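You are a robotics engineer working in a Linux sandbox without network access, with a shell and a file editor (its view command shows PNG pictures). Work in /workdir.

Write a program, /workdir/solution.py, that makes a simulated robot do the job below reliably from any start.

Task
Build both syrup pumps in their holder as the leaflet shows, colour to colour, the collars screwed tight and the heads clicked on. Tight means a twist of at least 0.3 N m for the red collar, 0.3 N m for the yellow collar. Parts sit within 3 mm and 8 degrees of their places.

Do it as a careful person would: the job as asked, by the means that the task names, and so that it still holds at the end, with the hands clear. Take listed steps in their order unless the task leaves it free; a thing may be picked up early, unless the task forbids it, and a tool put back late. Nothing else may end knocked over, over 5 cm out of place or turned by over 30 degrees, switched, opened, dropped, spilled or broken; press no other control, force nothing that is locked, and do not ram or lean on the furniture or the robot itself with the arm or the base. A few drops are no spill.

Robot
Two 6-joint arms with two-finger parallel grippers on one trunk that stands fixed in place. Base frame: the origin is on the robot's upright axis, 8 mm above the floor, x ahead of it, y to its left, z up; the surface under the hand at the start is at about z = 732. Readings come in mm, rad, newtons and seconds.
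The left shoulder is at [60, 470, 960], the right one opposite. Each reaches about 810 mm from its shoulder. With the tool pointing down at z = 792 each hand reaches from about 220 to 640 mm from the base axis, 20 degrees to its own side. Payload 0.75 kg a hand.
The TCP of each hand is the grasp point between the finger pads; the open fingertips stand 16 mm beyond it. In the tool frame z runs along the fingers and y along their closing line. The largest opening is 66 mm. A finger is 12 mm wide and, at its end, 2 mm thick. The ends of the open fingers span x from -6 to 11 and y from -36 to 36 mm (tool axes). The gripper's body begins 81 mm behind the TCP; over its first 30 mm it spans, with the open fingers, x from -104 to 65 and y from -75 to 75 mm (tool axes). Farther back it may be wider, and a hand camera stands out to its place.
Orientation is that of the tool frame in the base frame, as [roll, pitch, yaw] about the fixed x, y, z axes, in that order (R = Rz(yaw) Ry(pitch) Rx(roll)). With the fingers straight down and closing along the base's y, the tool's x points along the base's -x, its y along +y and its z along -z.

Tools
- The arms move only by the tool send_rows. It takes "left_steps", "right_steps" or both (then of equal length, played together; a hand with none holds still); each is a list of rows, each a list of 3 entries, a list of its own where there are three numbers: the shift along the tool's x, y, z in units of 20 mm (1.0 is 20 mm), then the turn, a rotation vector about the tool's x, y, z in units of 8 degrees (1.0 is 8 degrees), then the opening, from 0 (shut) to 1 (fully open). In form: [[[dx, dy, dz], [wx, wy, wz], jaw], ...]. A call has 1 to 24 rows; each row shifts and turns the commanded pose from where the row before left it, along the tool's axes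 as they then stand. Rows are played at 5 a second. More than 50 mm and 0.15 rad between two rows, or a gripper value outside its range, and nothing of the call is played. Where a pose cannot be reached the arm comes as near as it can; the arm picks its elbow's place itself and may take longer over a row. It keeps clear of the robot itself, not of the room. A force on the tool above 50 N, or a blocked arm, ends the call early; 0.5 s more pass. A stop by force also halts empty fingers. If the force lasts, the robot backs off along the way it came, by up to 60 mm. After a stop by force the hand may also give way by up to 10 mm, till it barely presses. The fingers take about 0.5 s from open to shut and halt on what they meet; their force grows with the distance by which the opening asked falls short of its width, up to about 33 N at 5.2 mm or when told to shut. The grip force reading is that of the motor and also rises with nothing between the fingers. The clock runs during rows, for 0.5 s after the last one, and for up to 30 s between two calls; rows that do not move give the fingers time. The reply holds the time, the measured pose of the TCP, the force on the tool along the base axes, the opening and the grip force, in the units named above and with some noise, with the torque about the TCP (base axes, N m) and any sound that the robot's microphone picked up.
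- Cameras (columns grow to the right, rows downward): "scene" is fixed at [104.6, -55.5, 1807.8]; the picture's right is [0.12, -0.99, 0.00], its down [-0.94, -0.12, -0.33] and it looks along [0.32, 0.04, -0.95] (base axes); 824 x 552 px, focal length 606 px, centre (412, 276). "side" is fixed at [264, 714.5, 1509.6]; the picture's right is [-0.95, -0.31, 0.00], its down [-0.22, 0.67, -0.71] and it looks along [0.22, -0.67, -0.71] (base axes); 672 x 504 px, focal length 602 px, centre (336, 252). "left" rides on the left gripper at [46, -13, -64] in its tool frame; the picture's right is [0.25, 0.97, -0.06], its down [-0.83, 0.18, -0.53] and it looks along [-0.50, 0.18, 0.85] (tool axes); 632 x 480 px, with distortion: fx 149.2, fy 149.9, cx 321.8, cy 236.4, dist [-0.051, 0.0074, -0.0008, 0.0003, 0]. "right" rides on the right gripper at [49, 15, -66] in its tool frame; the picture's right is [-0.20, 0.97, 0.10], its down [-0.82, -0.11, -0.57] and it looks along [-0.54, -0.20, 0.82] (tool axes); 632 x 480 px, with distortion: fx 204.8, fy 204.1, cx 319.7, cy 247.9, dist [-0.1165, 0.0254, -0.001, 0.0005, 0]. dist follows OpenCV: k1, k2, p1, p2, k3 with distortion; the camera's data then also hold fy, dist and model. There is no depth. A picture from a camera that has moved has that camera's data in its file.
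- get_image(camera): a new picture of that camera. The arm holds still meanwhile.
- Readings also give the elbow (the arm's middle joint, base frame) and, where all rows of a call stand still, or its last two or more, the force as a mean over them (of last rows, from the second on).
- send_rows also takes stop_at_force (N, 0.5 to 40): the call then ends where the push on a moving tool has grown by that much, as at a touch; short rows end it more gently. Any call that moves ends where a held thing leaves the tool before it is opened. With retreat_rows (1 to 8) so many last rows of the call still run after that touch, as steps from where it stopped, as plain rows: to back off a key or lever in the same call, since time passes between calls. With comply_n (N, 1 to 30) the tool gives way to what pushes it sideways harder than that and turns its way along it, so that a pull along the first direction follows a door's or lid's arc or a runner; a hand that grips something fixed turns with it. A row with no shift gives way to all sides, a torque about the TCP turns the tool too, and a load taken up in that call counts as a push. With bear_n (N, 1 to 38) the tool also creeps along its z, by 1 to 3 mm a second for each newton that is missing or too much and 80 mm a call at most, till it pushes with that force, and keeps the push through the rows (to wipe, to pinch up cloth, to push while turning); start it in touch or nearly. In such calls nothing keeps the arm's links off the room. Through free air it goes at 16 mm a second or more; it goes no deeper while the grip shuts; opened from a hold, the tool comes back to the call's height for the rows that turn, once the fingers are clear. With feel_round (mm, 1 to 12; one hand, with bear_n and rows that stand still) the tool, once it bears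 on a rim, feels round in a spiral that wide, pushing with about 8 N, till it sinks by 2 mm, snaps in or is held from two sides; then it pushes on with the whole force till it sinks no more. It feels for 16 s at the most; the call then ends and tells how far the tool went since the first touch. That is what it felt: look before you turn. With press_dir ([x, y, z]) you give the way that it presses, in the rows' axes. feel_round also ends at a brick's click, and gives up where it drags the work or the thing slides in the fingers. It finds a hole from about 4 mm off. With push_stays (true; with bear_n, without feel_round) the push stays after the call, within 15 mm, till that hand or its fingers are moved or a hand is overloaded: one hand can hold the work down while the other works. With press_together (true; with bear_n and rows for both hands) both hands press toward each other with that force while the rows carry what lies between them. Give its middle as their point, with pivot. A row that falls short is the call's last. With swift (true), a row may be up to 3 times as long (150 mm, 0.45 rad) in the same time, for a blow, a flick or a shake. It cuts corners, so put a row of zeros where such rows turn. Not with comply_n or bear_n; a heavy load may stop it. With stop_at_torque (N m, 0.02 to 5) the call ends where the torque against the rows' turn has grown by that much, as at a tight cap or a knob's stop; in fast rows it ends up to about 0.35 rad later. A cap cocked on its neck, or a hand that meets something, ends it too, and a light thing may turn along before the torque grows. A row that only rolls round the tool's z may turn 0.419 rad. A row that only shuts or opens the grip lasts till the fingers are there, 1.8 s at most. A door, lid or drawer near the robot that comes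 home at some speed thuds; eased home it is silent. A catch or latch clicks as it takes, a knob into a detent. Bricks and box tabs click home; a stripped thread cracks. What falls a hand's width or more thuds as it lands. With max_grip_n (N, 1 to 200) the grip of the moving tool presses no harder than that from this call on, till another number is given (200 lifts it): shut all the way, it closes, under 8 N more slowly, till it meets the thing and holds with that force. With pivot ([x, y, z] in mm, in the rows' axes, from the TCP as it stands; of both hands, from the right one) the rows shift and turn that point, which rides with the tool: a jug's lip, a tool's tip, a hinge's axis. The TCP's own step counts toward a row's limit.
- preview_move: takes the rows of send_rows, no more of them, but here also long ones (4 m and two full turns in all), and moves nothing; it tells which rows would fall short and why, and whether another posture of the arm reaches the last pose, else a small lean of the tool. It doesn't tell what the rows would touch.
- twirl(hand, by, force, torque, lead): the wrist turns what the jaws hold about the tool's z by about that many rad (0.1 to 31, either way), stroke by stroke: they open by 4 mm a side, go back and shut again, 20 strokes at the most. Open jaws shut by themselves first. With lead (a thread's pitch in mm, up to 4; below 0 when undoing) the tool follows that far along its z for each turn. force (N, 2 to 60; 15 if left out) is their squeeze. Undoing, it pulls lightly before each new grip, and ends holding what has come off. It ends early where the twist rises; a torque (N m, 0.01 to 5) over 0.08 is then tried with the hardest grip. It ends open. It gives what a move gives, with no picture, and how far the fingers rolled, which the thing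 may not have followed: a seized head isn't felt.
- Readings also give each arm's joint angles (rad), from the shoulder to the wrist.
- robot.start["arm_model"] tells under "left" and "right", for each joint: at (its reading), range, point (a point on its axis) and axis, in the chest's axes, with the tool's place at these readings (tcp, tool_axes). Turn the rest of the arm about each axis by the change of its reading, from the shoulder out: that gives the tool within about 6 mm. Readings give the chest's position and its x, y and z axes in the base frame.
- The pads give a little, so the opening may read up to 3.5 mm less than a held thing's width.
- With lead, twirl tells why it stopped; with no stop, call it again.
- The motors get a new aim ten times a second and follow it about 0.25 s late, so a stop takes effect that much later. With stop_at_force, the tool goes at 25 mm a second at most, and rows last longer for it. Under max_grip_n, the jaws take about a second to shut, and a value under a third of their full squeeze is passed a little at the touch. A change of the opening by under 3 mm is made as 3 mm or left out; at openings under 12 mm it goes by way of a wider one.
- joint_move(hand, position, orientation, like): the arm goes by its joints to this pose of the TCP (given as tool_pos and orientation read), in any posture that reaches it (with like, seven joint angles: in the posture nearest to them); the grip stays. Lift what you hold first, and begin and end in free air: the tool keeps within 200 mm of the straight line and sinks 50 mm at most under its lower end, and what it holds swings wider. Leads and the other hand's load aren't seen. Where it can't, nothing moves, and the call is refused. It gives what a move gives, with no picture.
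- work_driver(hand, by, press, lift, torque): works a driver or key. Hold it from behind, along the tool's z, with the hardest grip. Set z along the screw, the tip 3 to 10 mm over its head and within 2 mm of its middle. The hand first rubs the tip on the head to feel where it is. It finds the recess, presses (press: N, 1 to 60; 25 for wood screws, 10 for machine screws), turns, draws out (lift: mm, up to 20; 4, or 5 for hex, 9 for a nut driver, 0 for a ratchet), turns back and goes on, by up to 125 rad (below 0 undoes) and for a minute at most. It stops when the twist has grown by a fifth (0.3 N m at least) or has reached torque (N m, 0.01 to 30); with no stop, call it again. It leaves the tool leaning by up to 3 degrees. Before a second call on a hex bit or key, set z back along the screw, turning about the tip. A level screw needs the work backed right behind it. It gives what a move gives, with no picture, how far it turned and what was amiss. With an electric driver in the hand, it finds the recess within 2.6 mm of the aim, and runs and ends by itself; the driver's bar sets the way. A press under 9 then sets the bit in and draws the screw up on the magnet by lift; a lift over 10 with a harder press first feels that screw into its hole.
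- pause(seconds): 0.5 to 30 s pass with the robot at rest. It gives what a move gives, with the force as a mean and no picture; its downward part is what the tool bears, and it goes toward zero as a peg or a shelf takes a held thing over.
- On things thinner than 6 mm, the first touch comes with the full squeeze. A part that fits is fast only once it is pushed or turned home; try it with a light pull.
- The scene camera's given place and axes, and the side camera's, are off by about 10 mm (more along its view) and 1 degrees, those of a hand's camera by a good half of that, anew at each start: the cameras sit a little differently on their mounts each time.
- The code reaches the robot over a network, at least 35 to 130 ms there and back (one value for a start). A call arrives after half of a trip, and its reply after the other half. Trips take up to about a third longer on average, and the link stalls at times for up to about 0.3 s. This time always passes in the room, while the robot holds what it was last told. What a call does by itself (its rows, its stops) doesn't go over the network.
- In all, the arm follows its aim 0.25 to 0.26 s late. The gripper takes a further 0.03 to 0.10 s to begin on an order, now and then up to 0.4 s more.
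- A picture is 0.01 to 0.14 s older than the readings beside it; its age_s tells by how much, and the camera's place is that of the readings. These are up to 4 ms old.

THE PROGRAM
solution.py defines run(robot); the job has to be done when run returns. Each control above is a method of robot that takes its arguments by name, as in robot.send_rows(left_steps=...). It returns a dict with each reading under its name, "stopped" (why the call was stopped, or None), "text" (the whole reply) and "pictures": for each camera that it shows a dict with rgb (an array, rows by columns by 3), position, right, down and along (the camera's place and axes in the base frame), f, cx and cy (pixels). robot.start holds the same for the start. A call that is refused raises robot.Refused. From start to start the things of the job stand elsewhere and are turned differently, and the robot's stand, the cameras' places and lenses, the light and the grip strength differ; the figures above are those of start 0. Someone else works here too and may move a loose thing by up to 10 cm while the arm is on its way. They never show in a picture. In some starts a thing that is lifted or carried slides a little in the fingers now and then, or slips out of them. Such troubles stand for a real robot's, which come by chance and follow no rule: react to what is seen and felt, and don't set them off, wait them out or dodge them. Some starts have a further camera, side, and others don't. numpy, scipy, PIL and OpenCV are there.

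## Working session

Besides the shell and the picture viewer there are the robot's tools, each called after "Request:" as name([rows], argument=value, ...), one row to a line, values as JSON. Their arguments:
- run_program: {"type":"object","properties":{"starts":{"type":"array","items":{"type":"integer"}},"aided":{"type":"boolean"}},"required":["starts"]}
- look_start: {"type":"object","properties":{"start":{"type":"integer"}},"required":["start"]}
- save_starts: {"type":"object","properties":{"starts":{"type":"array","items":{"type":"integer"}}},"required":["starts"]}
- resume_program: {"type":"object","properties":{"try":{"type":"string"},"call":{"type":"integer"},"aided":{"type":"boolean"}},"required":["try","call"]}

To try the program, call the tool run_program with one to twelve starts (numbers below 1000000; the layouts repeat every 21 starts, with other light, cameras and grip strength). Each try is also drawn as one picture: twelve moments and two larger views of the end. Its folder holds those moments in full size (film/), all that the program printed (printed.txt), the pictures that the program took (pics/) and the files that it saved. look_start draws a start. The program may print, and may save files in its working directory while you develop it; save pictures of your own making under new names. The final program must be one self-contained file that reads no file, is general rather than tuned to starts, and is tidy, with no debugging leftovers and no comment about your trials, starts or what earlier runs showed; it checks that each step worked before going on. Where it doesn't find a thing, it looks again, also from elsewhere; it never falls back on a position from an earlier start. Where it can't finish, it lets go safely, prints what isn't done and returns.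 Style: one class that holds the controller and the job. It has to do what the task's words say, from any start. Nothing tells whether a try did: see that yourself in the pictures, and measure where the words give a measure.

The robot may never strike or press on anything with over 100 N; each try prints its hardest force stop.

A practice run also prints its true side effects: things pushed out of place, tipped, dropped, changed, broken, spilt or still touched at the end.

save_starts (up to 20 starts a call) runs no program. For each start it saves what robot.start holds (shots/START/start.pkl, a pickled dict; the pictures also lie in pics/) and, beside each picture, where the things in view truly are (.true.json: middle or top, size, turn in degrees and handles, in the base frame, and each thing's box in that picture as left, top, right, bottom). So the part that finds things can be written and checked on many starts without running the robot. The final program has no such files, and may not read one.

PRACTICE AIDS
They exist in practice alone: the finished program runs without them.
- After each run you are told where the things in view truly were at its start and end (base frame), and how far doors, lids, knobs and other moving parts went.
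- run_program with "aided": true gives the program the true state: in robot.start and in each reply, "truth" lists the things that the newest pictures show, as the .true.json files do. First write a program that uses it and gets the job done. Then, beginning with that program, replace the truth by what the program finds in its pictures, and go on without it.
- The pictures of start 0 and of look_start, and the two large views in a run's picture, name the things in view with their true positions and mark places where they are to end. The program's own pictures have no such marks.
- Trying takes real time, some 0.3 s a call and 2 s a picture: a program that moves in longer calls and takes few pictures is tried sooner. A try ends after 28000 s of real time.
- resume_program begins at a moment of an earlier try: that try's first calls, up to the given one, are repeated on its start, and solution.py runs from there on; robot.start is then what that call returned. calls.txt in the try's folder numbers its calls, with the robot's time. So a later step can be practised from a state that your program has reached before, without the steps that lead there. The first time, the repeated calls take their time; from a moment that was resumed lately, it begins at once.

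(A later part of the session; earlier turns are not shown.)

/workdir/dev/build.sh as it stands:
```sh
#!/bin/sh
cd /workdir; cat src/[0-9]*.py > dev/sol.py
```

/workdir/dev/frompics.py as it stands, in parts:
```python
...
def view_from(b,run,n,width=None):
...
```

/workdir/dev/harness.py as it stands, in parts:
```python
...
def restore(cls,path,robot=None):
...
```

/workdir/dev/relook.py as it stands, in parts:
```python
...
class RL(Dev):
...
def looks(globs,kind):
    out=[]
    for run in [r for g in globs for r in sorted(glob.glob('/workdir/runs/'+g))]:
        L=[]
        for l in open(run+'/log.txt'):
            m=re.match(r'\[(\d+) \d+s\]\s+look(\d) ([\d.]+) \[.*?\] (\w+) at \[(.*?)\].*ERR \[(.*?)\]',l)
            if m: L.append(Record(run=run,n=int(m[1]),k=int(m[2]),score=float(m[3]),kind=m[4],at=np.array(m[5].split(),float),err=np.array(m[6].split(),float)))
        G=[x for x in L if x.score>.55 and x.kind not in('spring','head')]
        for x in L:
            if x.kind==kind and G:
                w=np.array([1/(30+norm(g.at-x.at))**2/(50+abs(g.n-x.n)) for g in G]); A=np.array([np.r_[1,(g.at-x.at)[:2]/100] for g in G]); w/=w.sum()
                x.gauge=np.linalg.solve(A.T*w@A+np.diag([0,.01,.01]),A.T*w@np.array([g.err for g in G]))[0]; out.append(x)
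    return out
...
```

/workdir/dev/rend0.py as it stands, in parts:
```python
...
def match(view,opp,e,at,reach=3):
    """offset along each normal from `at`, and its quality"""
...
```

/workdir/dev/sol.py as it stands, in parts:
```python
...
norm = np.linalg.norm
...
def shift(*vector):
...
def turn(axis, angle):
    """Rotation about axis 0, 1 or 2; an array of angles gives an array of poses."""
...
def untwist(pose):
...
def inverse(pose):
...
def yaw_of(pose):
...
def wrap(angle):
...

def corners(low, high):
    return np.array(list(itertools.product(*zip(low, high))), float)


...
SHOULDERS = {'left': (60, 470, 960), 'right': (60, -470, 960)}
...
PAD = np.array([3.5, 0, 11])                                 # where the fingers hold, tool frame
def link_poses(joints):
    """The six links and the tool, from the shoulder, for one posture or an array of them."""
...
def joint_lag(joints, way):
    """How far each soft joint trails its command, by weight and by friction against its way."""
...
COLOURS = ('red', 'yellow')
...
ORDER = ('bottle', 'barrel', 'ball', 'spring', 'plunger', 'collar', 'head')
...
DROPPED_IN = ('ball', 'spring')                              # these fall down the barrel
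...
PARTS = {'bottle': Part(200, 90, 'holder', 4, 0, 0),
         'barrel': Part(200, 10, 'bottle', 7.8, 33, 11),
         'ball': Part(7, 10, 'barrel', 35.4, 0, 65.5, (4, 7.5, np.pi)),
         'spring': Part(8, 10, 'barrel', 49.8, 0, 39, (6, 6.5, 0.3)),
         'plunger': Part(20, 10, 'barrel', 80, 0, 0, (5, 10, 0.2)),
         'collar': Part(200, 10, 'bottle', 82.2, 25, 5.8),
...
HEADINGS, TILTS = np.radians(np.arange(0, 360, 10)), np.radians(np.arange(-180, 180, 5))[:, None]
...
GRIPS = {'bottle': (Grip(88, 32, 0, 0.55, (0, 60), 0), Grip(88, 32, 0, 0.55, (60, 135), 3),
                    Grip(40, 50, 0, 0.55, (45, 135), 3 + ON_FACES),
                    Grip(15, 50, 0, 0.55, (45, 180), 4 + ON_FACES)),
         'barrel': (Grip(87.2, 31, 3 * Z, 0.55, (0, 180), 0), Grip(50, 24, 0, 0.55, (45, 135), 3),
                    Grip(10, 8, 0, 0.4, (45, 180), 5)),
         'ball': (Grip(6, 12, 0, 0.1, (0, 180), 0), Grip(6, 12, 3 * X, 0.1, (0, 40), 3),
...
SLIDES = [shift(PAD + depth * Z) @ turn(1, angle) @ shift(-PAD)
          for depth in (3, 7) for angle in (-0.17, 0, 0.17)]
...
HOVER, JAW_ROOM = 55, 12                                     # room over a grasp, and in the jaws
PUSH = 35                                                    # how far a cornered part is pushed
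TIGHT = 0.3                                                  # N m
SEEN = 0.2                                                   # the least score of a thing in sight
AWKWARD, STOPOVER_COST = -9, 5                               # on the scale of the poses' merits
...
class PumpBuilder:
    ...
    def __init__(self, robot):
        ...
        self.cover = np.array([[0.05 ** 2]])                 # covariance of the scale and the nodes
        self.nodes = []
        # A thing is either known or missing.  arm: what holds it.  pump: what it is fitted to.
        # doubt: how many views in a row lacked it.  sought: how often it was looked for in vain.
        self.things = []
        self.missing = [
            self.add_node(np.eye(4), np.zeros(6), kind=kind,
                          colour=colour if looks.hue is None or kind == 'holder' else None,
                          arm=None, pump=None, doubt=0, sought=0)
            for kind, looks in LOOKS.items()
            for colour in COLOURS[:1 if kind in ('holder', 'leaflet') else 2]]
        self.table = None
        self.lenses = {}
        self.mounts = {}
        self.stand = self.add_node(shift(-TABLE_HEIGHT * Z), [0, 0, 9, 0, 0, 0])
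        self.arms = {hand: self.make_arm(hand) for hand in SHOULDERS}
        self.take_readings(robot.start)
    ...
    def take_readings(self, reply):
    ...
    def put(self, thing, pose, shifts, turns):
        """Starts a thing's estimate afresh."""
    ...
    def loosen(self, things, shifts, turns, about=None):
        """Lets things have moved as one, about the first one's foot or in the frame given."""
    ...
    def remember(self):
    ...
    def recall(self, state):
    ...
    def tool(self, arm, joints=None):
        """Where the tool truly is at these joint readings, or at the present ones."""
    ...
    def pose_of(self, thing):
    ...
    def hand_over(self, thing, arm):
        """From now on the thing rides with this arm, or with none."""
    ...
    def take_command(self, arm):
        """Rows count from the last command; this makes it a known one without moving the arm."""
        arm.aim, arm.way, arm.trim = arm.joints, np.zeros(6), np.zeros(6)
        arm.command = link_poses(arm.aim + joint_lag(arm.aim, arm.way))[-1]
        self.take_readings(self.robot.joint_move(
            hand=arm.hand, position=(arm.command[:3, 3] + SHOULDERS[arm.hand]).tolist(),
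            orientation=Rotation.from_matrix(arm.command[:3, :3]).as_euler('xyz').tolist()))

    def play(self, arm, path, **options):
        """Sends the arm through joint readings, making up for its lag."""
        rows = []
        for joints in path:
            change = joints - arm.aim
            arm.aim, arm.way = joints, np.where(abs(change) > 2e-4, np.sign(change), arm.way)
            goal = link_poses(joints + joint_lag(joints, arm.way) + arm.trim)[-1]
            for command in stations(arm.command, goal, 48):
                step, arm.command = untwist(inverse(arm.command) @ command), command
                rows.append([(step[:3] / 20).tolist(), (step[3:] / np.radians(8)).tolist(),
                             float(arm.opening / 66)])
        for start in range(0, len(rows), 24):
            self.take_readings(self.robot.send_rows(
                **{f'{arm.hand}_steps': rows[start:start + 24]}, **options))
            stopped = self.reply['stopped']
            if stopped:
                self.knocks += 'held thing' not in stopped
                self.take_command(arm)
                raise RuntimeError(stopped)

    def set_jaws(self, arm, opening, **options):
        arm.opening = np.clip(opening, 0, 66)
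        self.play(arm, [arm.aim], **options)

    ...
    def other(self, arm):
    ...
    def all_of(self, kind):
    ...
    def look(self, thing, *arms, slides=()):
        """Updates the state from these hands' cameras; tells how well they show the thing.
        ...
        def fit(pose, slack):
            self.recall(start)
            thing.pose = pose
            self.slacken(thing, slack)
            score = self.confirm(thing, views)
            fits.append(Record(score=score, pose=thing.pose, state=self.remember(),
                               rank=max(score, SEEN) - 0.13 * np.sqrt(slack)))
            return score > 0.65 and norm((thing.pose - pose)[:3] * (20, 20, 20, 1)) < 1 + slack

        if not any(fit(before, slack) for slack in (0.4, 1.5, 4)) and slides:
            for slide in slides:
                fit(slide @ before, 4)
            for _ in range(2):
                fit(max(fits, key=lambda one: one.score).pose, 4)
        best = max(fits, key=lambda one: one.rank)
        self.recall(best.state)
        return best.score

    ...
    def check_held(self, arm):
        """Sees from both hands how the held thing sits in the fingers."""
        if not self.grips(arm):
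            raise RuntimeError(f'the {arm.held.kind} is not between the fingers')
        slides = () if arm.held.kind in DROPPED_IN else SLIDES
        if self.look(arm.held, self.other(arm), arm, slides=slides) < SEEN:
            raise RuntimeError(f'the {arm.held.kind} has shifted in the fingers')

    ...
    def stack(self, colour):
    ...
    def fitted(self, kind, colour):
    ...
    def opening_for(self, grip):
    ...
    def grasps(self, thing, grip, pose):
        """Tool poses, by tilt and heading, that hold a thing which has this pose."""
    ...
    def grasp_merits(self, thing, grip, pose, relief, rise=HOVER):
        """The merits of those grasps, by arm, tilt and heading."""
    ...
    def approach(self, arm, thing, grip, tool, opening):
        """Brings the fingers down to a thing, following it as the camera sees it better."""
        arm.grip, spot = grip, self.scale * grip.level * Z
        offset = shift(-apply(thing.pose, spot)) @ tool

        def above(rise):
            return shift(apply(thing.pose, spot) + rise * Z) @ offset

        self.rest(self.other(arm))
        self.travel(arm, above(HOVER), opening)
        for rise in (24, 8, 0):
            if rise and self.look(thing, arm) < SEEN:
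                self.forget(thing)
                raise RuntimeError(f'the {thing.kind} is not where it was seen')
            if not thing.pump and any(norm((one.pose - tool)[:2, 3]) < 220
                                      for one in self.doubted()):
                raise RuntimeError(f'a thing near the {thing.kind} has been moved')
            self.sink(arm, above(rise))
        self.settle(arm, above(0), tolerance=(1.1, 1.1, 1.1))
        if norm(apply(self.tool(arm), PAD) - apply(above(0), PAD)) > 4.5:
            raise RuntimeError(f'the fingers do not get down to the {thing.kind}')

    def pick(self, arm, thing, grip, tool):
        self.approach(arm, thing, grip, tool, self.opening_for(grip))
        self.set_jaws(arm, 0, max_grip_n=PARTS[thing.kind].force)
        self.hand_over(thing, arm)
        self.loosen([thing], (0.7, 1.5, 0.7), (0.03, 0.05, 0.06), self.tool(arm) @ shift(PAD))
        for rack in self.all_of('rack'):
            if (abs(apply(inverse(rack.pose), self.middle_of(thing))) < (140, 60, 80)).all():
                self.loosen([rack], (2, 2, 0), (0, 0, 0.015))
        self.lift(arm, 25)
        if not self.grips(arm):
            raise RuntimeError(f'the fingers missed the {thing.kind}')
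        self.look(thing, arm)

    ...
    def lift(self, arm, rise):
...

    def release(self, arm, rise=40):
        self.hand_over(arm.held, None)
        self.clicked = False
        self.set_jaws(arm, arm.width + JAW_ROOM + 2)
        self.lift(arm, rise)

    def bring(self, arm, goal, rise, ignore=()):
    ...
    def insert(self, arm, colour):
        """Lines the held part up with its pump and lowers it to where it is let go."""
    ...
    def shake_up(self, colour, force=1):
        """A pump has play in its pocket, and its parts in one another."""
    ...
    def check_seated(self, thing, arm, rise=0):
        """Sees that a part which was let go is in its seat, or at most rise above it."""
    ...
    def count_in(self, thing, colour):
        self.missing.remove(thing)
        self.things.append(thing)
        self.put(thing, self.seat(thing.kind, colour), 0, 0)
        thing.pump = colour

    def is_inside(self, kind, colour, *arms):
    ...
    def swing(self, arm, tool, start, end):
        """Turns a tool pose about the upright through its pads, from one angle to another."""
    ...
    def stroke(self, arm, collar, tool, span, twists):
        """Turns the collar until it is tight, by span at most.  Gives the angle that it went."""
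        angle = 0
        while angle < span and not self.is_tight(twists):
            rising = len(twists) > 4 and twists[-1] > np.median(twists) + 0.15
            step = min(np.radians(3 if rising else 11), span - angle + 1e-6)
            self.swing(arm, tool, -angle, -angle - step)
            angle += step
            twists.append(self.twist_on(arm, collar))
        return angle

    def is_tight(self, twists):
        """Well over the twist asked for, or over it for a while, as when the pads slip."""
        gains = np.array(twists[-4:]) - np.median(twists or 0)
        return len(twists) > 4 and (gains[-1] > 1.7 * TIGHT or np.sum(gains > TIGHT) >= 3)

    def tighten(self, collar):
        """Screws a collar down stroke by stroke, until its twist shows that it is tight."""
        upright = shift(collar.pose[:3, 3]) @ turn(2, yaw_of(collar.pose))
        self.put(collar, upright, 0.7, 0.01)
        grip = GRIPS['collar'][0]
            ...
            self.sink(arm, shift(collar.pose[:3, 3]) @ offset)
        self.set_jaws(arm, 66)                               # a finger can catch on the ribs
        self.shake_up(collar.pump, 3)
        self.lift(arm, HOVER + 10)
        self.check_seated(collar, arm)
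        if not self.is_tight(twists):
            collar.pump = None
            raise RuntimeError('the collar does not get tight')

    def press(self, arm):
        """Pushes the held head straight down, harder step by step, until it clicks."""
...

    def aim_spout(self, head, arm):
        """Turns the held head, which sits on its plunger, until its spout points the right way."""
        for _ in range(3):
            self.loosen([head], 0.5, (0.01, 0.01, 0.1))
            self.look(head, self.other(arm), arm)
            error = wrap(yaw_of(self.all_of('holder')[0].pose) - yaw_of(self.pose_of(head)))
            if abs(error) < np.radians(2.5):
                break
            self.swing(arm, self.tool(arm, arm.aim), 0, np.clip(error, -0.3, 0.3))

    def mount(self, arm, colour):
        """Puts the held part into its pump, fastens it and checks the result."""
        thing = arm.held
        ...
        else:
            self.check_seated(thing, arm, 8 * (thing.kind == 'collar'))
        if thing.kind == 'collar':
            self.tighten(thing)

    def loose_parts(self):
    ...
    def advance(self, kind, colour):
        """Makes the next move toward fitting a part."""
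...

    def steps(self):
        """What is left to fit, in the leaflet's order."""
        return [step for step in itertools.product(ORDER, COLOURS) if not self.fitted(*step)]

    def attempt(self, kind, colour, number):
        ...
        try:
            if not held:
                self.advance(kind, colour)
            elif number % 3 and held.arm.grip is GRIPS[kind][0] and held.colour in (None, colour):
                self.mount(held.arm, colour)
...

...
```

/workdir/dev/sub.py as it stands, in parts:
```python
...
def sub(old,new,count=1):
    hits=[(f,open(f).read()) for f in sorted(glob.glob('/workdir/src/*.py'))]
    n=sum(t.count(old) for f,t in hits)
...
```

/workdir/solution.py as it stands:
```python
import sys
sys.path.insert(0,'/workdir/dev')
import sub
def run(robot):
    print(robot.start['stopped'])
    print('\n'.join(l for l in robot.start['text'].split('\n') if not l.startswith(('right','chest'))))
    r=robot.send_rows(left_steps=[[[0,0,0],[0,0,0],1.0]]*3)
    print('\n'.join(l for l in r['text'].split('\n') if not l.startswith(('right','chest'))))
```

```bash
cd /workdir && cp dev/sol.py solution.py; grep -B2 -A3 "out of reach" runs/0[2-5]*/log.txt | cut -c6-230; grep -rh "out of reach\|short by" runs/0[01]*/*.txt | sed 's/[0-9.]\+/N/g' | cut -c1-200 | sort | uniq -c | sort -rn | head
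```

```text
026_start0/log.txt-[847 1160s] plan head red -3.1 right tilt 35 None 0.1s
026_start0/log.txt-Stopped: row 11 steps farther than a row can; nothing moved. Not done: red head, yellow head
026_start0/log.txt:  [850] right hand out of reach, approached as far as the arm can: row 1 (row 1: the arm is stretched; short by 5.0 mm and 0.0 rad)
026_start0/log.txt-END cpu 100 MB 332

028_start36/log.txt-[589 829s]   grip 42.4 31.7
028_start36/log.txt-[597 838s]   stroke left 64 18 11 10 8 28 43 53 73 w 42.7 off [ 2.  -0.6  0.2]
028_start36/log.txt:  [598] left hand out of reach, approached as far as the arm can: row 1 (row 1: the arm can't take that pose from this posture; short by 0.0 mm and 0.052 rad)
028_start36/log.txt-[601 842s]   look2 0.68 [0.68] collar at [485.8  66.   92.1] ax [-0.2  0.5] ERR [ 11.3 -12.1   3.1] moved 1.0 1.3
028_start36/log.txt-[601 842s] CHECKPOINT collar yellow 1
028_start36/log.txt-[601 842s] plan collar yellow -2.2 right tilt 30 None 0.1s

030_start34/log.txt-[554 850s]   grip 41.1 29.6
030_start34/log.txt-[558 854s]   stroke left 28 59 42 23 52 w 40.1 off [5.  1.4 3.8]
030_start34/log.txt:  [559] left hand out of reach, approached as far as the arm can: row 1 (row 1: the arm can't take that pose from this posture; short by 0.0 mm and 0.052 rad)
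030_start34/log.txt-[562 858s]   look2 0.78 [0.78] collar at [491.6  34.6  89.1] ax [-0.4  0.1] ERR [9.5 4.4 3.1] moved 1.3 2.1
030_start34/log.txt-[562 858s] CHECKPOINT collar yellow 1
030_start34/log.txt-[562 858s] plan collar yellow -1.4 right tilt 15 None 0.1s

035_start57/log.txt-[529 808s]   grip 42.1 33.0
035_start57/log.txt-[536 816s]   stroke left 61 12 12 4 1 40 56 75 w 42.1 off [2.1 2.1 1.1]
035_start57/log.txt:  [537] left hand out of reach, approached as far as the arm can: row 1 (row 1: the arm can't take that pose from this posture; short by 0.0 mm and 0.07 rad)
035_start57/log.txt-[540 820s]   look2 0.67 [0.67] collar at [485.8  40.5  92.1] ax [-0.3 -0.1] ERR [11.3 13.5  2.4] moved 0.7 1.2
035_start57/log.txt-[540 820s] CHECKPOINT collar yellow 1
035_start57/log.txt-[540 820s] plan collar yellow -1.8 right tilt 25 g10 None 0.2s

036_start63/log.txt-[746 1100s]   grip 40.9 33.6
036_start63/log.txt-[754 1109s]   stroke right 80 7 9 9 6 4 4 46 66 w 40.9 off [-0.4  1.3  3.9]
036_start63/log.txt:  [755] right hand out of reach, approached as far as the arm can: row 1 (row 1: the arm can't take that pose from this posture; short by 0.0 mm and 0.07 rad)
036_start63/log.txt-[758 1113s]   look2 0.67 [0.67] collar at [510.6 -71.6  90.5] ax [-0.8  0. ] ERR [ 0.6 -7.4  0. ] moved 1.1 1.1
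036_start63/log.txt-[758 1113s] CHECKPOINT head red 1
036_start63/log.txt-[758 1113s] plan head red -3.4 right tilt 40 g15 None 0.2s

044_start123/log.txt-[549 913s]   grip 41.6 33.1
044_start123/log.txt-[557 923s]   stroke left 88 10 9 6 5 0 1 22 73 w 41.0 off [0.7 0.7 2.6]
044_start123/log.txt:  [558] left hand out of reach, approached as far as the arm can: row 1 (row 1: the arm can't take that pose from this posture; short by 0.0 mm and 0.052 rad)
044_start123/log.txt-[561 927s]   look2 0.68 [0.68] collar at [531.9  98.5  90.4] ax [0.7 0.4] ERR [ -4.1 -11.6   1.8] moved 1.0 1.4
044_start123/log.txt-[561 927s] CHECKPOINT collar yellow 1
044_start123/log.txt-[561 927s] plan collar yellow -3.2 right tilt 35 g10 None 0.1s

052_start131/log.txt-[551 883s]   grip 40.5 33.2
052_start131/log.txt-[557 890s]   stroke left 58 20 12 14 24 62 75 w 41.0 off [0.4 1.2 0.3]
052_start131/log.txt:  [558] left hand out of reach, approached as far as the arm can: row 1 (row 1: the arm can't take that pose from this posture; short by 0.0 mm and 0.052 rad)
052_start131/log.txt-[561 894s]   look2 0.72 [0.72] collar at [566.9  92.4  90.1] ax [-0.1  0.6] ERR [-2.9 -4.6  0.7] moved 0.6 1.2
052_start131/log.txt-[561 894s] CHECKPOINT collar yellow 1
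052_start131/log.txt-[561 894s] plan collar yellow -2.7 right tilt 35 g10 None 0.2s
      1 {'stopped': None, 'text': 'right hand would fall short: row N (row N: the arm is stretched; short by N mm and N rad; no clear posture reaches the last pose from here)', 'right hand would fall short': 
```

```bash
cd /workdir && export OPENBLAS_NUM_THREADS=1 && cat > /tmp/t4.py <<'E'
import sys; sys.path.insert(0,'/workdir/dev')
from harness import *
import glob,collections
E=collections.defaultdict(list); med=[]; yaws=[]
for run in sorted(glob.glob('/workdir/runs/03[5-9]*')+glob.glob('/workdir/runs/0[45]*')):
    if not os.path.exists(run+'/log.txt') or not os.path.isdir(run+'/v'): continue
    L=open(run+'/log.txt').read().split('\n'); tw=[]
    for i,l in enumerate(L[:-1]):
        m=re.match(r'\[(\d+) \d+s\] plan (\w+) \w+ \S+ (\w+)',l); m2=re.match(r'\[(\d+) \d+s\]\s+look1 \S+ \[.*?\] (\w+)',L[i+1])
        if m and m2 and os.path.exists(f'{run}/v/{m2[1]}.pkl'):
            b,e=restore(PumpBuilder,f'{run}/v/{m2[1]}.pkl'); a=b.arms[e['camera']]; d=untwist(inverse(b.tool(a,a.aim))@b.tool(a))
            E[m2[2]].append((round(norm(d[:3]),1),round(np.degrees(norm(d[3:])),1),run[14:],m2[1]))
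        m=re.match(r'.*stroke \w+ \d+ (.*) w ',l)
        if m: tw+=list(map(int,m[1].split()))
        if 'CHECKPOINT' in l and tw: med.append((np.median(tw),max(tw[-4:]))); tw=[]
for k,v in E.items(): print(k,len(v),np.percentile([x[0] for x in v],[50,90]),[tuple(map(str,x)) for x in sorted(v)[-5:]])
print(len(med),np.percentile(med,[0,5,50,95,100],0).T)
E
python /tmp/t4.py; sed -n 100,106p src/70_job.py
```

```text
barrel 116 [2.1 3.3] [('4.3', '0.6', '038_start73', '167'), ('4.8', '0.5', '057_start114', '160'), ('5.3', '0.3', '055_start113', '272'), ('5.8', '0.7', '036_start62', '135'), ('6.9', '0.6', '035_start55', '193')]
bottle 115 [1.7 3. ] [('3.6', '0.4', '035_start55', '148'), ('4.4', '0.2', '035_start57', '73'), ('4.4', '0.4', '055_start113', '169'), ('4.4', '0.5', '039_start82', '72'), ('5.0', '0.4', '036_start64', '72')]
ball 104 [1.95 3.54] [('4.4', '0.8', '036_start66', '250'), ('4.6', '0.3', '041_start87', '230'), ('4.9', '0.4', '055_start113', '332'), ('5.7', '0.6', '038_start74', '264'), ('7.5', '0.8', '035_start55', '289')]
spring 110 [2.35 4.2 ] [('4.8', '0.5', '036_start65', '292'), ('4.9', '0.8', '037_start70', '277'), ('5.7', '0.5', '052_start130', '269'), ('5.7', '0.6', '057_start114', '268'), ('5.8', '0.4', '055_start113', '396')]
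plunger 99 [2.1 3.9] [('4.3', '0.4', '035_start56', '453'), ('4.3', '0.4', '039_start83', '325'), ('4.4', '0.7', '041_start106', '340'), ('4.5', '0.6', '052_start130', '332'), ('4.7', '0.3', '055_start113', '460')]
collar 105 [2.7  4.26] [('4.7', '0.3', '036_start66', '43'), ('5.4', '0.5', '048_start123', '627'), ('6.3', '1.0', '041_start87', '42'), ('6.5', '0.6', '042_start95', '581'), ('6.6', '1.0', '042_start96', '530')]
head 125 [3.1  6.82] [('8.5', '3.1', '044_start123', '780'), ('10.7', '3.4', '036_start63', '761'), ('12.6', '3.3', '035_start57', '719'), ('13.0', '0.8', '035_start56', '826'), ('18.3', '2.4', '044_start123', '822')]
88 [[  1.     2.35   8.    12.65  14.  ]
 [ 47.    54.    66.    87.95 111.  ]]
            total += angle
            if self.is_tight(twists) or total > 22:
                break
            self.set_jaws(arm, self.opening_for(grip))
            self.shake_up(collar.pump)
            self.swing(arm, tool, -angle, 0)
            self.loosen([collar], (0.5, 0.5, 1), 0)
```

```bash
cd /workdir && cat dev/sub.py && python - <<'E'
import sys; sys.path.insert(0,'/workdir/dev')
import glob
def sub(a,b):
    F=[f for f in glob.glob('/workdir/src/*.py') if a in open(f).read()]
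    assert len(F)==1 and open(F[0]).read().count(a)==1,(a,F)
    s=open(F[0]).read().replace(a,b); open(F[0],'w').write(s)
sub('''        arm.aim, arm.way, arm.trim = arm.joints, np.zeros(6), np.zeros(6)
        arm.command = link_poses(arm.aim + joint_lag(arm.aim, arm.way))[-1]
        self.take_readings(self.robot.joint_move(
            hand=arm.hand, position=(arm.command[:3, 3] + SHOULDERS[arm.hand]).tolist(),
            orientation=Rotation.from_matrix(arm.command[:3, :3]).as_euler('xyz').tolist()))
''','''        aim, command = arm.joints, link_poses(arm.joints + joint_lag(arm.joints, np.zeros(6)))[-1]
        self.take_readings(self.robot.joint_move(
            hand=arm.hand, position=(command[:3, 3] + SHOULDERS[arm.hand]).tolist(),
            orientation=Rotation.from_matrix(command[:3, :3]).as_euler('xyz').tolist()))
        arm.aim, arm.command, arm.way, arm.trim = aim, command, np.zeros(6), np.zeros(6)
''')
sub('''        rows = []
        for joints in path:''','''        rows, fell_short = [], False
        for joints in path:''')
sub('''                raise RuntimeError(stopped)
''','''                raise RuntimeError(stopped)
            fell_short |= 'out of reach' in self.reply['text']
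        if fell_short:
            self.take_command(arm)
''')
sub('''    def release(self, arm, rise=40):
        self.hand_over(arm.held, None)
        self.clicked = False
        self.set_jaws(arm, arm.width + JAW_ROOM + 2)
        self.lift(arm, rise)
''','''    def open_and_lift(self, arm, opening, rise):
        """Opening on a strained wrist shifts the robot's command, so that is taken anew."""
        self.set_jaws(arm, opening)
        self.lift(arm, rise)
        with suppress(self.robot.Refused):
            self.take_command(arm)

    def release(self, arm, rise=40):
        self.hand_over(arm.held, None)
        self.clicked = False
        self.open_and_lift(arm, arm.width + JAW_ROOM + 2, rise)
''')
sub('''        self.set_jaws(arm, 66)                               # a finger can catch on the ribs
        self.shake_up(collar.pump, 3)
        self.lift(arm, HOVER + 10)
''','''        self.shake_up(collar.pump, 3)
        self.open_and_lift(arm, 66, HOVER + 10)              # a finger can catch on the ribs
''')
sub('''            raise RuntimeError('the collar does not get tight')
''','''            raise RuntimeError('the collar does not get tight')
        collar.tight = True
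''')
sub('''        gains = np.array(twists[-4:]) - np.median(twists or 0)
''','''        gains = np.array(twists[-4:]) - min(np.median(twists or 0), FREE_TWIST)
''')
sub('''            rising = len(twists) > 4 and twists[-1] > np.median(twists) + 0.15
''','''            rising = len(twists) > 4 and twists[-1] > np.median(twists) + 0.15
''')
sub('''TIGHT = 0.3                                                  # N m
''','''TIGHT, FREE_TWIST = 0.3, 0.2                                 # N m: asked for, and friction at most
''')
sub('''arm=None, pump=None, doubt=0, sought=0)''','''arm=None, pump=None, tight=False, doubt=0, sought=0)''')
sub('''    def aim_spout(self, head, arm):
        """Turns the held head, which sits on its plunger, until its spout points the right way."""
        for _ in range(3):
            self.loosen([head], 0.5, (0.01, 0.01, 0.1))
            self.look(head, self.other(arm), arm)
            error = wrap(yaw_of(self.all_of('holder')[0].pose) - yaw_of(self.pose_of(head)))
            if abs(error) < np.radians(2.5):
                break
            self.swing(arm, self.tool(arm, arm.aim), 0, np.clip(error, -0.3, 0.3))
''','''    def spout_error(self, head):
        return wrap(yaw_of(self.all_of('holder')[0].pose) - yaw_of(self.pose_of(head)))

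    def aim_spout(self, head, arm):
        """Turns the held head, which sits on its plunger, until its spout points the right way."""
        for _ in range(3):
            self.loosen([head], 0.5, (0.01, 0.01, 0.1))
            self.look(head, self.other(arm), arm)
            if abs(self.spout_error(head)) < SPOUT_LEEWAY / 2:
                break
            self.swing(arm, self.tool(arm, arm.aim), 0, np.clip(self.spout_error(head), -0.3, 0.3))

    def realign(self, head):
        """Takes hold of a fitted head again to turn its spout."""
        grip, relief = GRIPS['head'][0], self.relief(self.stack(head.pump))
        merits = sum(self.grasp_merits(head, grip, head.pose @ turn(2, angle), relief)
                     for angle in np.linspace(0, np.clip(self.spout_error(head), -0.9, 0.9), 4))
        side, *grasp = np.unravel_index(merits.argmax(), merits.shape)
        arm = list(self.arms.values())[side]
        self.approach(arm, head, grip, self.grasps(head, grip, head.pose)[tuple(grasp)],
                      self.opening_for(grip))
        self.seize(arm, head)
        self.clicked = True
        self.aim_spout(head, arm)
        self.release(arm)
        self.check_seated(head, arm)
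''')
sub('''    def pick(self, arm, thing, grip, tool):
        self.approach(arm, thing, grip, tool, self.opening_for(grip))
        self.set_jaws(arm, 0, max_grip_n=PARTS[thing.kind].force)
        self.hand_over(thing, arm)
        self.loosen([thing], (0.7, 1.5, 0.7), (0.03, 0.05, 0.06), self.tool(arm) @ shift(PAD))
''','''    def seize(self, arm, thing):
        self.set_jaws(arm, 0, max_grip_n=PARTS[thing.kind].force)
        self.hand_over(thing, arm)
        self.loosen([thing], (0.7, 1.5, 0.7), (0.03, 0.05, 0.06), self.tool(arm) @ shift(PAD))

    def pick(self, arm, thing, grip, tool):
        self.approach(arm, thing, grip, tool, self.opening_for(grip))
        self.seize(arm, thing)
''')
sub('''        """Puts the held part into its pump, fastens it and checks the result."""''','''        """Puts the held part into its pump and checks the result."""''')
sub('''        thing.pump = colour
        if thing.kind == 'barrel': ''','''        thing.pump, thing.tight = colour, False
        if thing.kind == 'barrel': ''')
sub('''        if thing.kind == 'collar':
            self.tighten(thing)
''','')
sub('''        return [step for step in itertools.product(ORDER, COLOURS) if not self.fitted(*step)]
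''','''        return [step for step in itertools.product(ORDER, COLOURS) if not self.is_done(*step)]
''')
sub('''    def steps(self):
''','''    def is_done(self, kind, colour):
        thing = self.fitted(kind, colour)
        return (thing is not None and (kind != 'collar' or thing.tight)
                and (kind != 'head' or abs(self.spout_error(thing)) < SPOUT_LEEWAY))

    def steps(self):
''')
sub('''            if not held:
                self.advance(kind, colour)
''','''            if not held and self.fitted(kind, colour):
                {'collar': self.tighten, 'head': self.realign}[kind](self.fitted(kind, colour))
            elif not held:
                self.advance(kind, colour)
''')
sub('''SEEN = 0.2  ''','''SPOUT_LEEWAY = np.radians(5)
SEEN = 0.2  ''')
sub('''        if not any(fit(before, slack) for slack in (0.4, 1.5, 4)) and slides:
            for slide in slides:
                fit(slide @ before, 4)
''','''        others = [slide @ before for slide in slides]
        if thing.kind == 'head':                             # its round body fits at any turn
            others += list(before @ turn(2, HEADINGS[3::3]))
        if not any(fit(before, slack) for slack in (0.4, 1.5, 4)) and others:
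            for pose in others:
                fit(pose, 4)
''')
sub('''        slides = () if arm.held.kind in DROPPED_IN else SLIDES
        if self.look(arm.held, self.other(arm), arm, slides=slides) < SEEN:
''','''        slides, before = () if arm.held.kind in DROPPED_IN else SLIDES, arm.held.pose
        if (self.look(arm.held, self.other(arm), arm, slides=slides) < SEEN
                or has_turned(before, arm.held.pose)):
''')
sub('''        arm.grip, spot = grip, self.scale * grip.level * Z
''','''        arm.grip, spot, before = grip, self.scale * grip.level * Z, thing.pose
''')
sub('''            if not thing.pump and any(norm(''','''            if has_turned(before, thing.pose):
                raise RuntimeError(f'the {thing.kind} is turned otherwise than it seemed')
            if not thing.pump and any(norm(''')
sub('''def corners(low, high):''','''def has_turned(before, after):
    return norm(untwist(inverse(before) @ after)[3:]) > 0.45


def corners(low, high):''')
E
sh dev/build.sh; python dev/lint.py; awk 'length>100' dev/sol.py; grep -n "def joint_lag" -A14 dev/sol.py | tail -8
cat > /tmp/t5.py <<'E'
import sys; sys.path.insert(0,'/workdir/dev')
from frompics import *
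R0,R1='/workdir/runs/056_start114','/workdir/runs/057_start114'
class B(Dev):
    def snap(s,c): return view_from(s,R0,s.q.pop(0),38.6)
    def say(s,*a): print(*a)
    def err(s,t): return None,None
for n in (822,827,829):
  for y0 in (-80,100,170,40,6):
    b,_=restore(B,R1+'/ck_704.pkl'); h=[t for t in b.all_of('head') if t.colour=='red'][0]
    b.put(h,shift(361,160,0)@turn(2,np.radians(y0)),(1,1,.4),(.004,.004,.03)); b.q=[n]; t0=time.time(); print(n,y0,end=' '); b.look(h,b.arms['left']); print('   ',round(time.time()-t0,1),'s')
E
export OPENBLAS_NUM_THREADS=1; python /tmp/t5.py | paste - - | cut -c1-230
```

```text
import glob
def sub(old,new,count=1):
    hits=[(f,open(f).read()) for f in sorted(glob.glob('/workdir/src/*.py'))]
    n=sum(t.count(old) for f,t in hits)
    assert n==count or (count==0 and n>0), (n,old)
    for f,t in hits:
        if old in t: open(f,'w').write(t.replace(old,new))
def swap(name,new):
    """replaces a whole function or method"""
    import re
    ind='    ' if new.startswith('    ') or not new else ''
    pat=re.compile(r'^'+ind+r'def '+name+r'\(.*\n(?:(?:'+ind+r'    .*)?\n)*',re.M); n=0
    for f in sorted(glob.glob('/workdir/src/*.py')):
        t=open(f).read(); m=pat.search(t)
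        if m:
            old=m.group(0); tail=old[len(old.rstrip('\n'))+1:] if new else ''
            open(f,'w').write(t[:m.start()]+new+tail+t[m.end():]); n+=1
    assert n==1,(n,name)
long model 61
attrs never read {None}
167-    friction = np.array([1.6, 3.4 + 1.4 * abs(load[1]), 7.5, 2.4, 4.0, 2.0])
168-    return (friction * way - load * [0, 2.95, 1.8, 15, 5, 0]) / 1000
169-
170-
171-def paced(path, step):
172-    """Resamples a joint path into rows of at most step mm that start and end gently."""
173-    path = np.array(path)
174-    tools = link_poses(path)[-1]
822 -80   look1 0.85 [0.57, 0.62, 0.58, 0.49, 0.45, 0.39, 0.82, 0.51, 0.46, 0.4, 0.45, 0.59, 0.62, 0.7, 0.83, 0.85] head at [362.3 159.6   0.3] ax [-0.5 -0.2] yaw 30 moved 1.4 109.9	    0.8 s
822 100   look1 0.84 [0.43, 0.45, 0.43, 0.42, 0.51, 0.58, 0.63, 0.67, 0.6, 0.49, 0.46, 0.46, 0.83, 0.52, 0.84, 0.84] head at [362.5 159.7   0.3] ax [-0.7 -0.2] yaw 30 moved 1.5 70.1	    0.7 s
822 170   look1 0.68 [0.49, 0.51, 0.52, 0.57, 0.64, 0.68, 0.55, 0.49, 0.46, 0.47, 0.45, 0.5, 0.42, 0.42, 0.63, 0.63] head at [362.3 159.9   0.1] ax [0.2 0.5] yaw -96 moved 1.3 93.6	    0.6 s
822 40   look1 0.80 [0.8, 0.86, 0.82] head at [361.8 159.8   0.1] ax [0.1 0.1] yaw 31 moved 0.8 8.9	    0.3 s
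822 6   look1 0.86 [0.39, 0.38, 0.43, 0.86, 0.52, 0.41, 0.41, 0.45, 0.53, 0.58, 0.68, 0.6, 0.54, 0.45, 0.85, 0.85] head at [362.3 159.7   0.2] ax [-0.1 -0.1] yaw 30 moved 1.3 24.3	    0.6 s
827 -80   look1 0.87 [0.43, 0.42, 0.44, 0.42, 0.35, 0.52, 0.85, 0.45, 0.52, 0.51, 0.42, 0.52, 0.44, 0.41, 0.87, 0.85] head at [362.7 159.1   0.1] ax [ 0.1 -0.2] yaw 31 moved 1.9 110.6	    0.8 s
827 100   look1 0.87 [0.51, 0.5, 0.5, 0.51, 0.48, 0.47, 0.45, 0.46, 0.42, 0.42, 0.39, 0.49, 0.86, 0.45, 0.87, 0.85] head at [362.7 159.1   0. ] ax [ 0.1 -0.2] yaw 31 moved 1.9 69.2	    0.7 s
827 170   look1 0.87 [0.47, 0.48, 0.49, 0.46, 0.43, 0.42, 0.46, 0.38, 0.39, 0.87, 0.54, 0.45, 0.48, 0.5, 0.85, 0.85] head at [362.6 159.1   0. ] ax [ 0.2 -0.1] yaw 31 moved 1.9 139.3	    0.8 s
827 40   look1 0.85 [0.85, 0.85, 0.86] head at [362.1 159.4   0.1] ax [-0. -0.] yaw 32 moved 1.3 8.3	    0.3 s
827 6   look1 0.87 [0.44, 0.48, 0.49, 0.87, 0.46, 0.5, 0.5, 0.44, 0.5, 0.39, 0.46, 0.44, 0.41, 0.36, 0.85, 0.85] head at [362.6 159.1   0. ] ax [ 0.1 -0.1] yaw 31 moved 1.9 24.7	    0.7 s
829 -80   look1 0.79 [0.46, 0.46, 0.41, 0.36, 0.42, 0.52, 0.77, 0.48, 0.54, 0.46, 0.56, 0.48, 0.41, 0.4, 0.79, 0.77] head at [362.2 159.3   0. ] ax [ 0.6 -0.7] yaw 31 moved 1.4 111.3	    0.9 s
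829 100   look1 0.78 [0.51, 0.49, 0.56, 0.49, 0.55, 0.47, 0.4, 0.42, 0.45, 0.41, 0.36, 0.49, 0.78, 0.5, 0.76, 0.76] head at [362.3 159.2  -0. ] ax [ 0.4 -0.4] yaw 31 moved 1.5 68.6	    0.8 s
829 170   look1 0.80 [0.47, 0.48, 0.46, 0.48, 0.45, 0.42, 0.45, 0.34, 0.46, 0.78, 0.5, 0.5, 0.52, 0.46, 0.8, 0.75] head at [362.2 159.3   0.1] ax [ 0.7 -0.7] yaw 31 moved 1.4 138.9	    0.7 s
829 40   look1 0.76 [0.76, 0.74, 0.78] head at [362.  159.5   0.1] ax [-0.  -0.1] yaw 34 moved 1.1 5.8	    0.2 s
829 6   look1 0.78 [0.42, 0.38, 0.44, 0.78, 0.5, 0.5, 0.53, 0.53, 0.46, 0.42, 0.41, 0.41, 0.4, 0.4, 0.77, 0.77] head at [362.3 159.2  -0. ] ax [ 0.4 -0.5] yaw 32 moved 1.5 25.5	    0.9 s
```

```bash
cd /workdir && export OPENBLAS_NUM_THREADS=1 && python - <<'E'
import sys; sys.path.insert(0,'/workdir/dev')
from sub import sub
sub('HEADINGS[3::3]))','HEADINGS[2::2]))')
sub('''            orientation=Rotation.from_matrix(command[:3, :3]).as_euler('xyz').tolist()))
''','''            orientation=Rotation.from_matrix(command[:3, :3]).as_euler('xyz').tolist(),
            like=list(self.reply[f'{arm.hand}_joint angles'])))
''')
E
sh dev/build.sh; cat > /tmp/t6.py <<'E'
import sys; sys.path.insert(0,'/workdir/dev')
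from relook import *
def rp(x):
    try: b,_=restore(RL,f'{x.run}/v/{x.n}.pkl')
    except FileNotFoundError: return None
    b.run=x.run; b.q=list(range(x.n-x.k+1,x.n+1)); b.reply={'time_s':0}
    t=min(b.all_of(x.kind),key=lambda t:norm(b.pose_of(t)[:3,3]-x.at)); p=t.pose; st=b.remember(); s=b.look(t,*list(b.arms.values())[:x.k]); good=t.pose
    out=[s,np.degrees(norm(untwist(inverse(p)@t.pose)[3:])),len(b.tries),('held' if t.arm else 'pump' if t.pump else 'loose')+str(x.k),np.degrees(b.spout_error(t))]
    if t.pump:
        b.recall(st); b.q=list(range(x.n-x.k+1,x.n+1)); a=np.random.default_rng(x.n).uniform(.2,6.08); t.pose=p@turn(2,a); b.loosen([t],1,.02); s2=b.look(t,*list(b.arms.values())[:x.k]); out+=[s2,np.degrees(wrap(yaw_of(t.pose)-yaw_of(good))),np.degrees(a)]
    return out
X_=looks(['03[5-9]*','0[45]*'],'head')
with Pool(2) as p: R=p.map(rp,X_)
P=[(x,r) for x,r in zip(X_,R) if r]
print(len(P),sum(r[2]>5 for x,r in P))
for x,r in P:
    if r[1]>15: print(x.run[14:],x.n,x.score,r)
print('spout err',np.percentile([abs(r[4]) for x,r in P if r[3][:4]=='pump'],[50,90,97,100]))
W=[(x,r) for x,r in P if len(r)>5]; print(len(W),'wrong start; not recovered:')
for x,r in W:
    if abs(r[6])>4: print(x.run[14:],x.n,np.round([r[0]]+r[5:],2))
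E
time python /tmp/t6.py
```

```text
Traceback (most recent call last):
  File "/tmp/t6.py", line 12, in <module>
    X_=looks(['03[5-9]*','0[45]*'],'head')
  File "/workdir/dev/relook.py", line 14, in looks
    for l in open(run+'/log.txt'):
             ~~~~^^^^^^^^^^^^^^^^
FileNotFoundError: [Errno 2] No such file or directory: '/workdir/runs/040_start102/log.txt'

real	0m1.028s
user	0m0.776s
sys	0m0.103s
```

```bash
cd /workdir && export OPENBLAS_NUM_THREADS=1 && sed -i "s#for r in sorted(glob.glob('/workdir/runs/'+g))\]:#for r in sorted(glob.glob('/workdir/runs/'+g)) if os.path.exists(r+'/log.txt')]:#" dev/relook.py && time python /tmp/t6.py
```

```text
900 64
037_start71 950 0.28 [np.float64(0.6687460651828316), np.float64(140.25795214330793), 22, 'held1', np.float64(135.24573526943868)]
037_start71 955 0.83 [np.float64(0.8225482900084886), np.float64(16.067464075994863), 22, 'held2', np.float64(15.977664515620022)]
042_start92 812 0.57 [np.float64(0.9100716008135036), np.float64(42.95874656718262), 22, 'held1', np.float64(-46.63528906296612)]
052_start126 837 0.73 [np.float64(0.8135278530861908), np.float64(55.2483087495501), 22, 'held1', np.float64(109.35264542805159)]
052_start126 874 0.58 [np.float64(0.757833725386617), np.float64(119.08947414820942), 22, 'held2', np.float64(118.84177096807186)]
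052_start131 853 0.38 [np.float64(0.7302281089056258), np.float64(127.19088255034774), 22, 'loose1', np.float64(76.79593109184803)]
052_start131 855 0.38 [np.float64(0.5749857956809434), np.float64(127.7078235662622), 22, 'loose1', np.float64(76.59371414761198)]
052_start131 954 0.66 [np.float64(0.7771605125289563), np.float64(99.76176920591338), 22, 'held1', np.float64(78.90785422906889)]
spout err [0.43 0.91 1.34 3.14]
84 wrong start; not recovered:
035_start58 883 [   0.75    0.52 -145.75  214.34]
036_start64 783 [ 0.7   0.53 93.06 92.24]
036_start65 742 [   0.73    0.57 -101.81  257.22]
036_start65 783 [ 0.7   0.55 92.82 92.24]
036_start66 773 [ 0.75  0.67 -4.63 31.67]
037_start68 792 [   0.72    0.56 -150.96  208.59]
037_start71 977 [   0.74    0.57 -149.9   210.21]
039_start79 919 [  0.66   0.6    9.51 331.92]
041_start106 716 [  0.76   0.56 -65.62 295.4 ]
041_start87 757 [   0.83    0.64 -113.    246.2 ]
041_start89 788 [ 0.77  0.6  87.16 87.24]
041_start90 810 [  0.8    0.53 146.27 146.76]
041_start91 790 [   0.7     0.54 -110.32  248.41]
042_start96 783 [ 0.78  0.64 91.82 92.24]
048_start123 960 [ 0.73  0.7   9.4  30.42]
052_start127 769 [  0.78   0.57 -28.05 330.28]
052_start127 815 [   0.72    0.45 -132.06  227.  ]
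real	7m28.871s
user	14m29.264s
sys	0m2.447s
```

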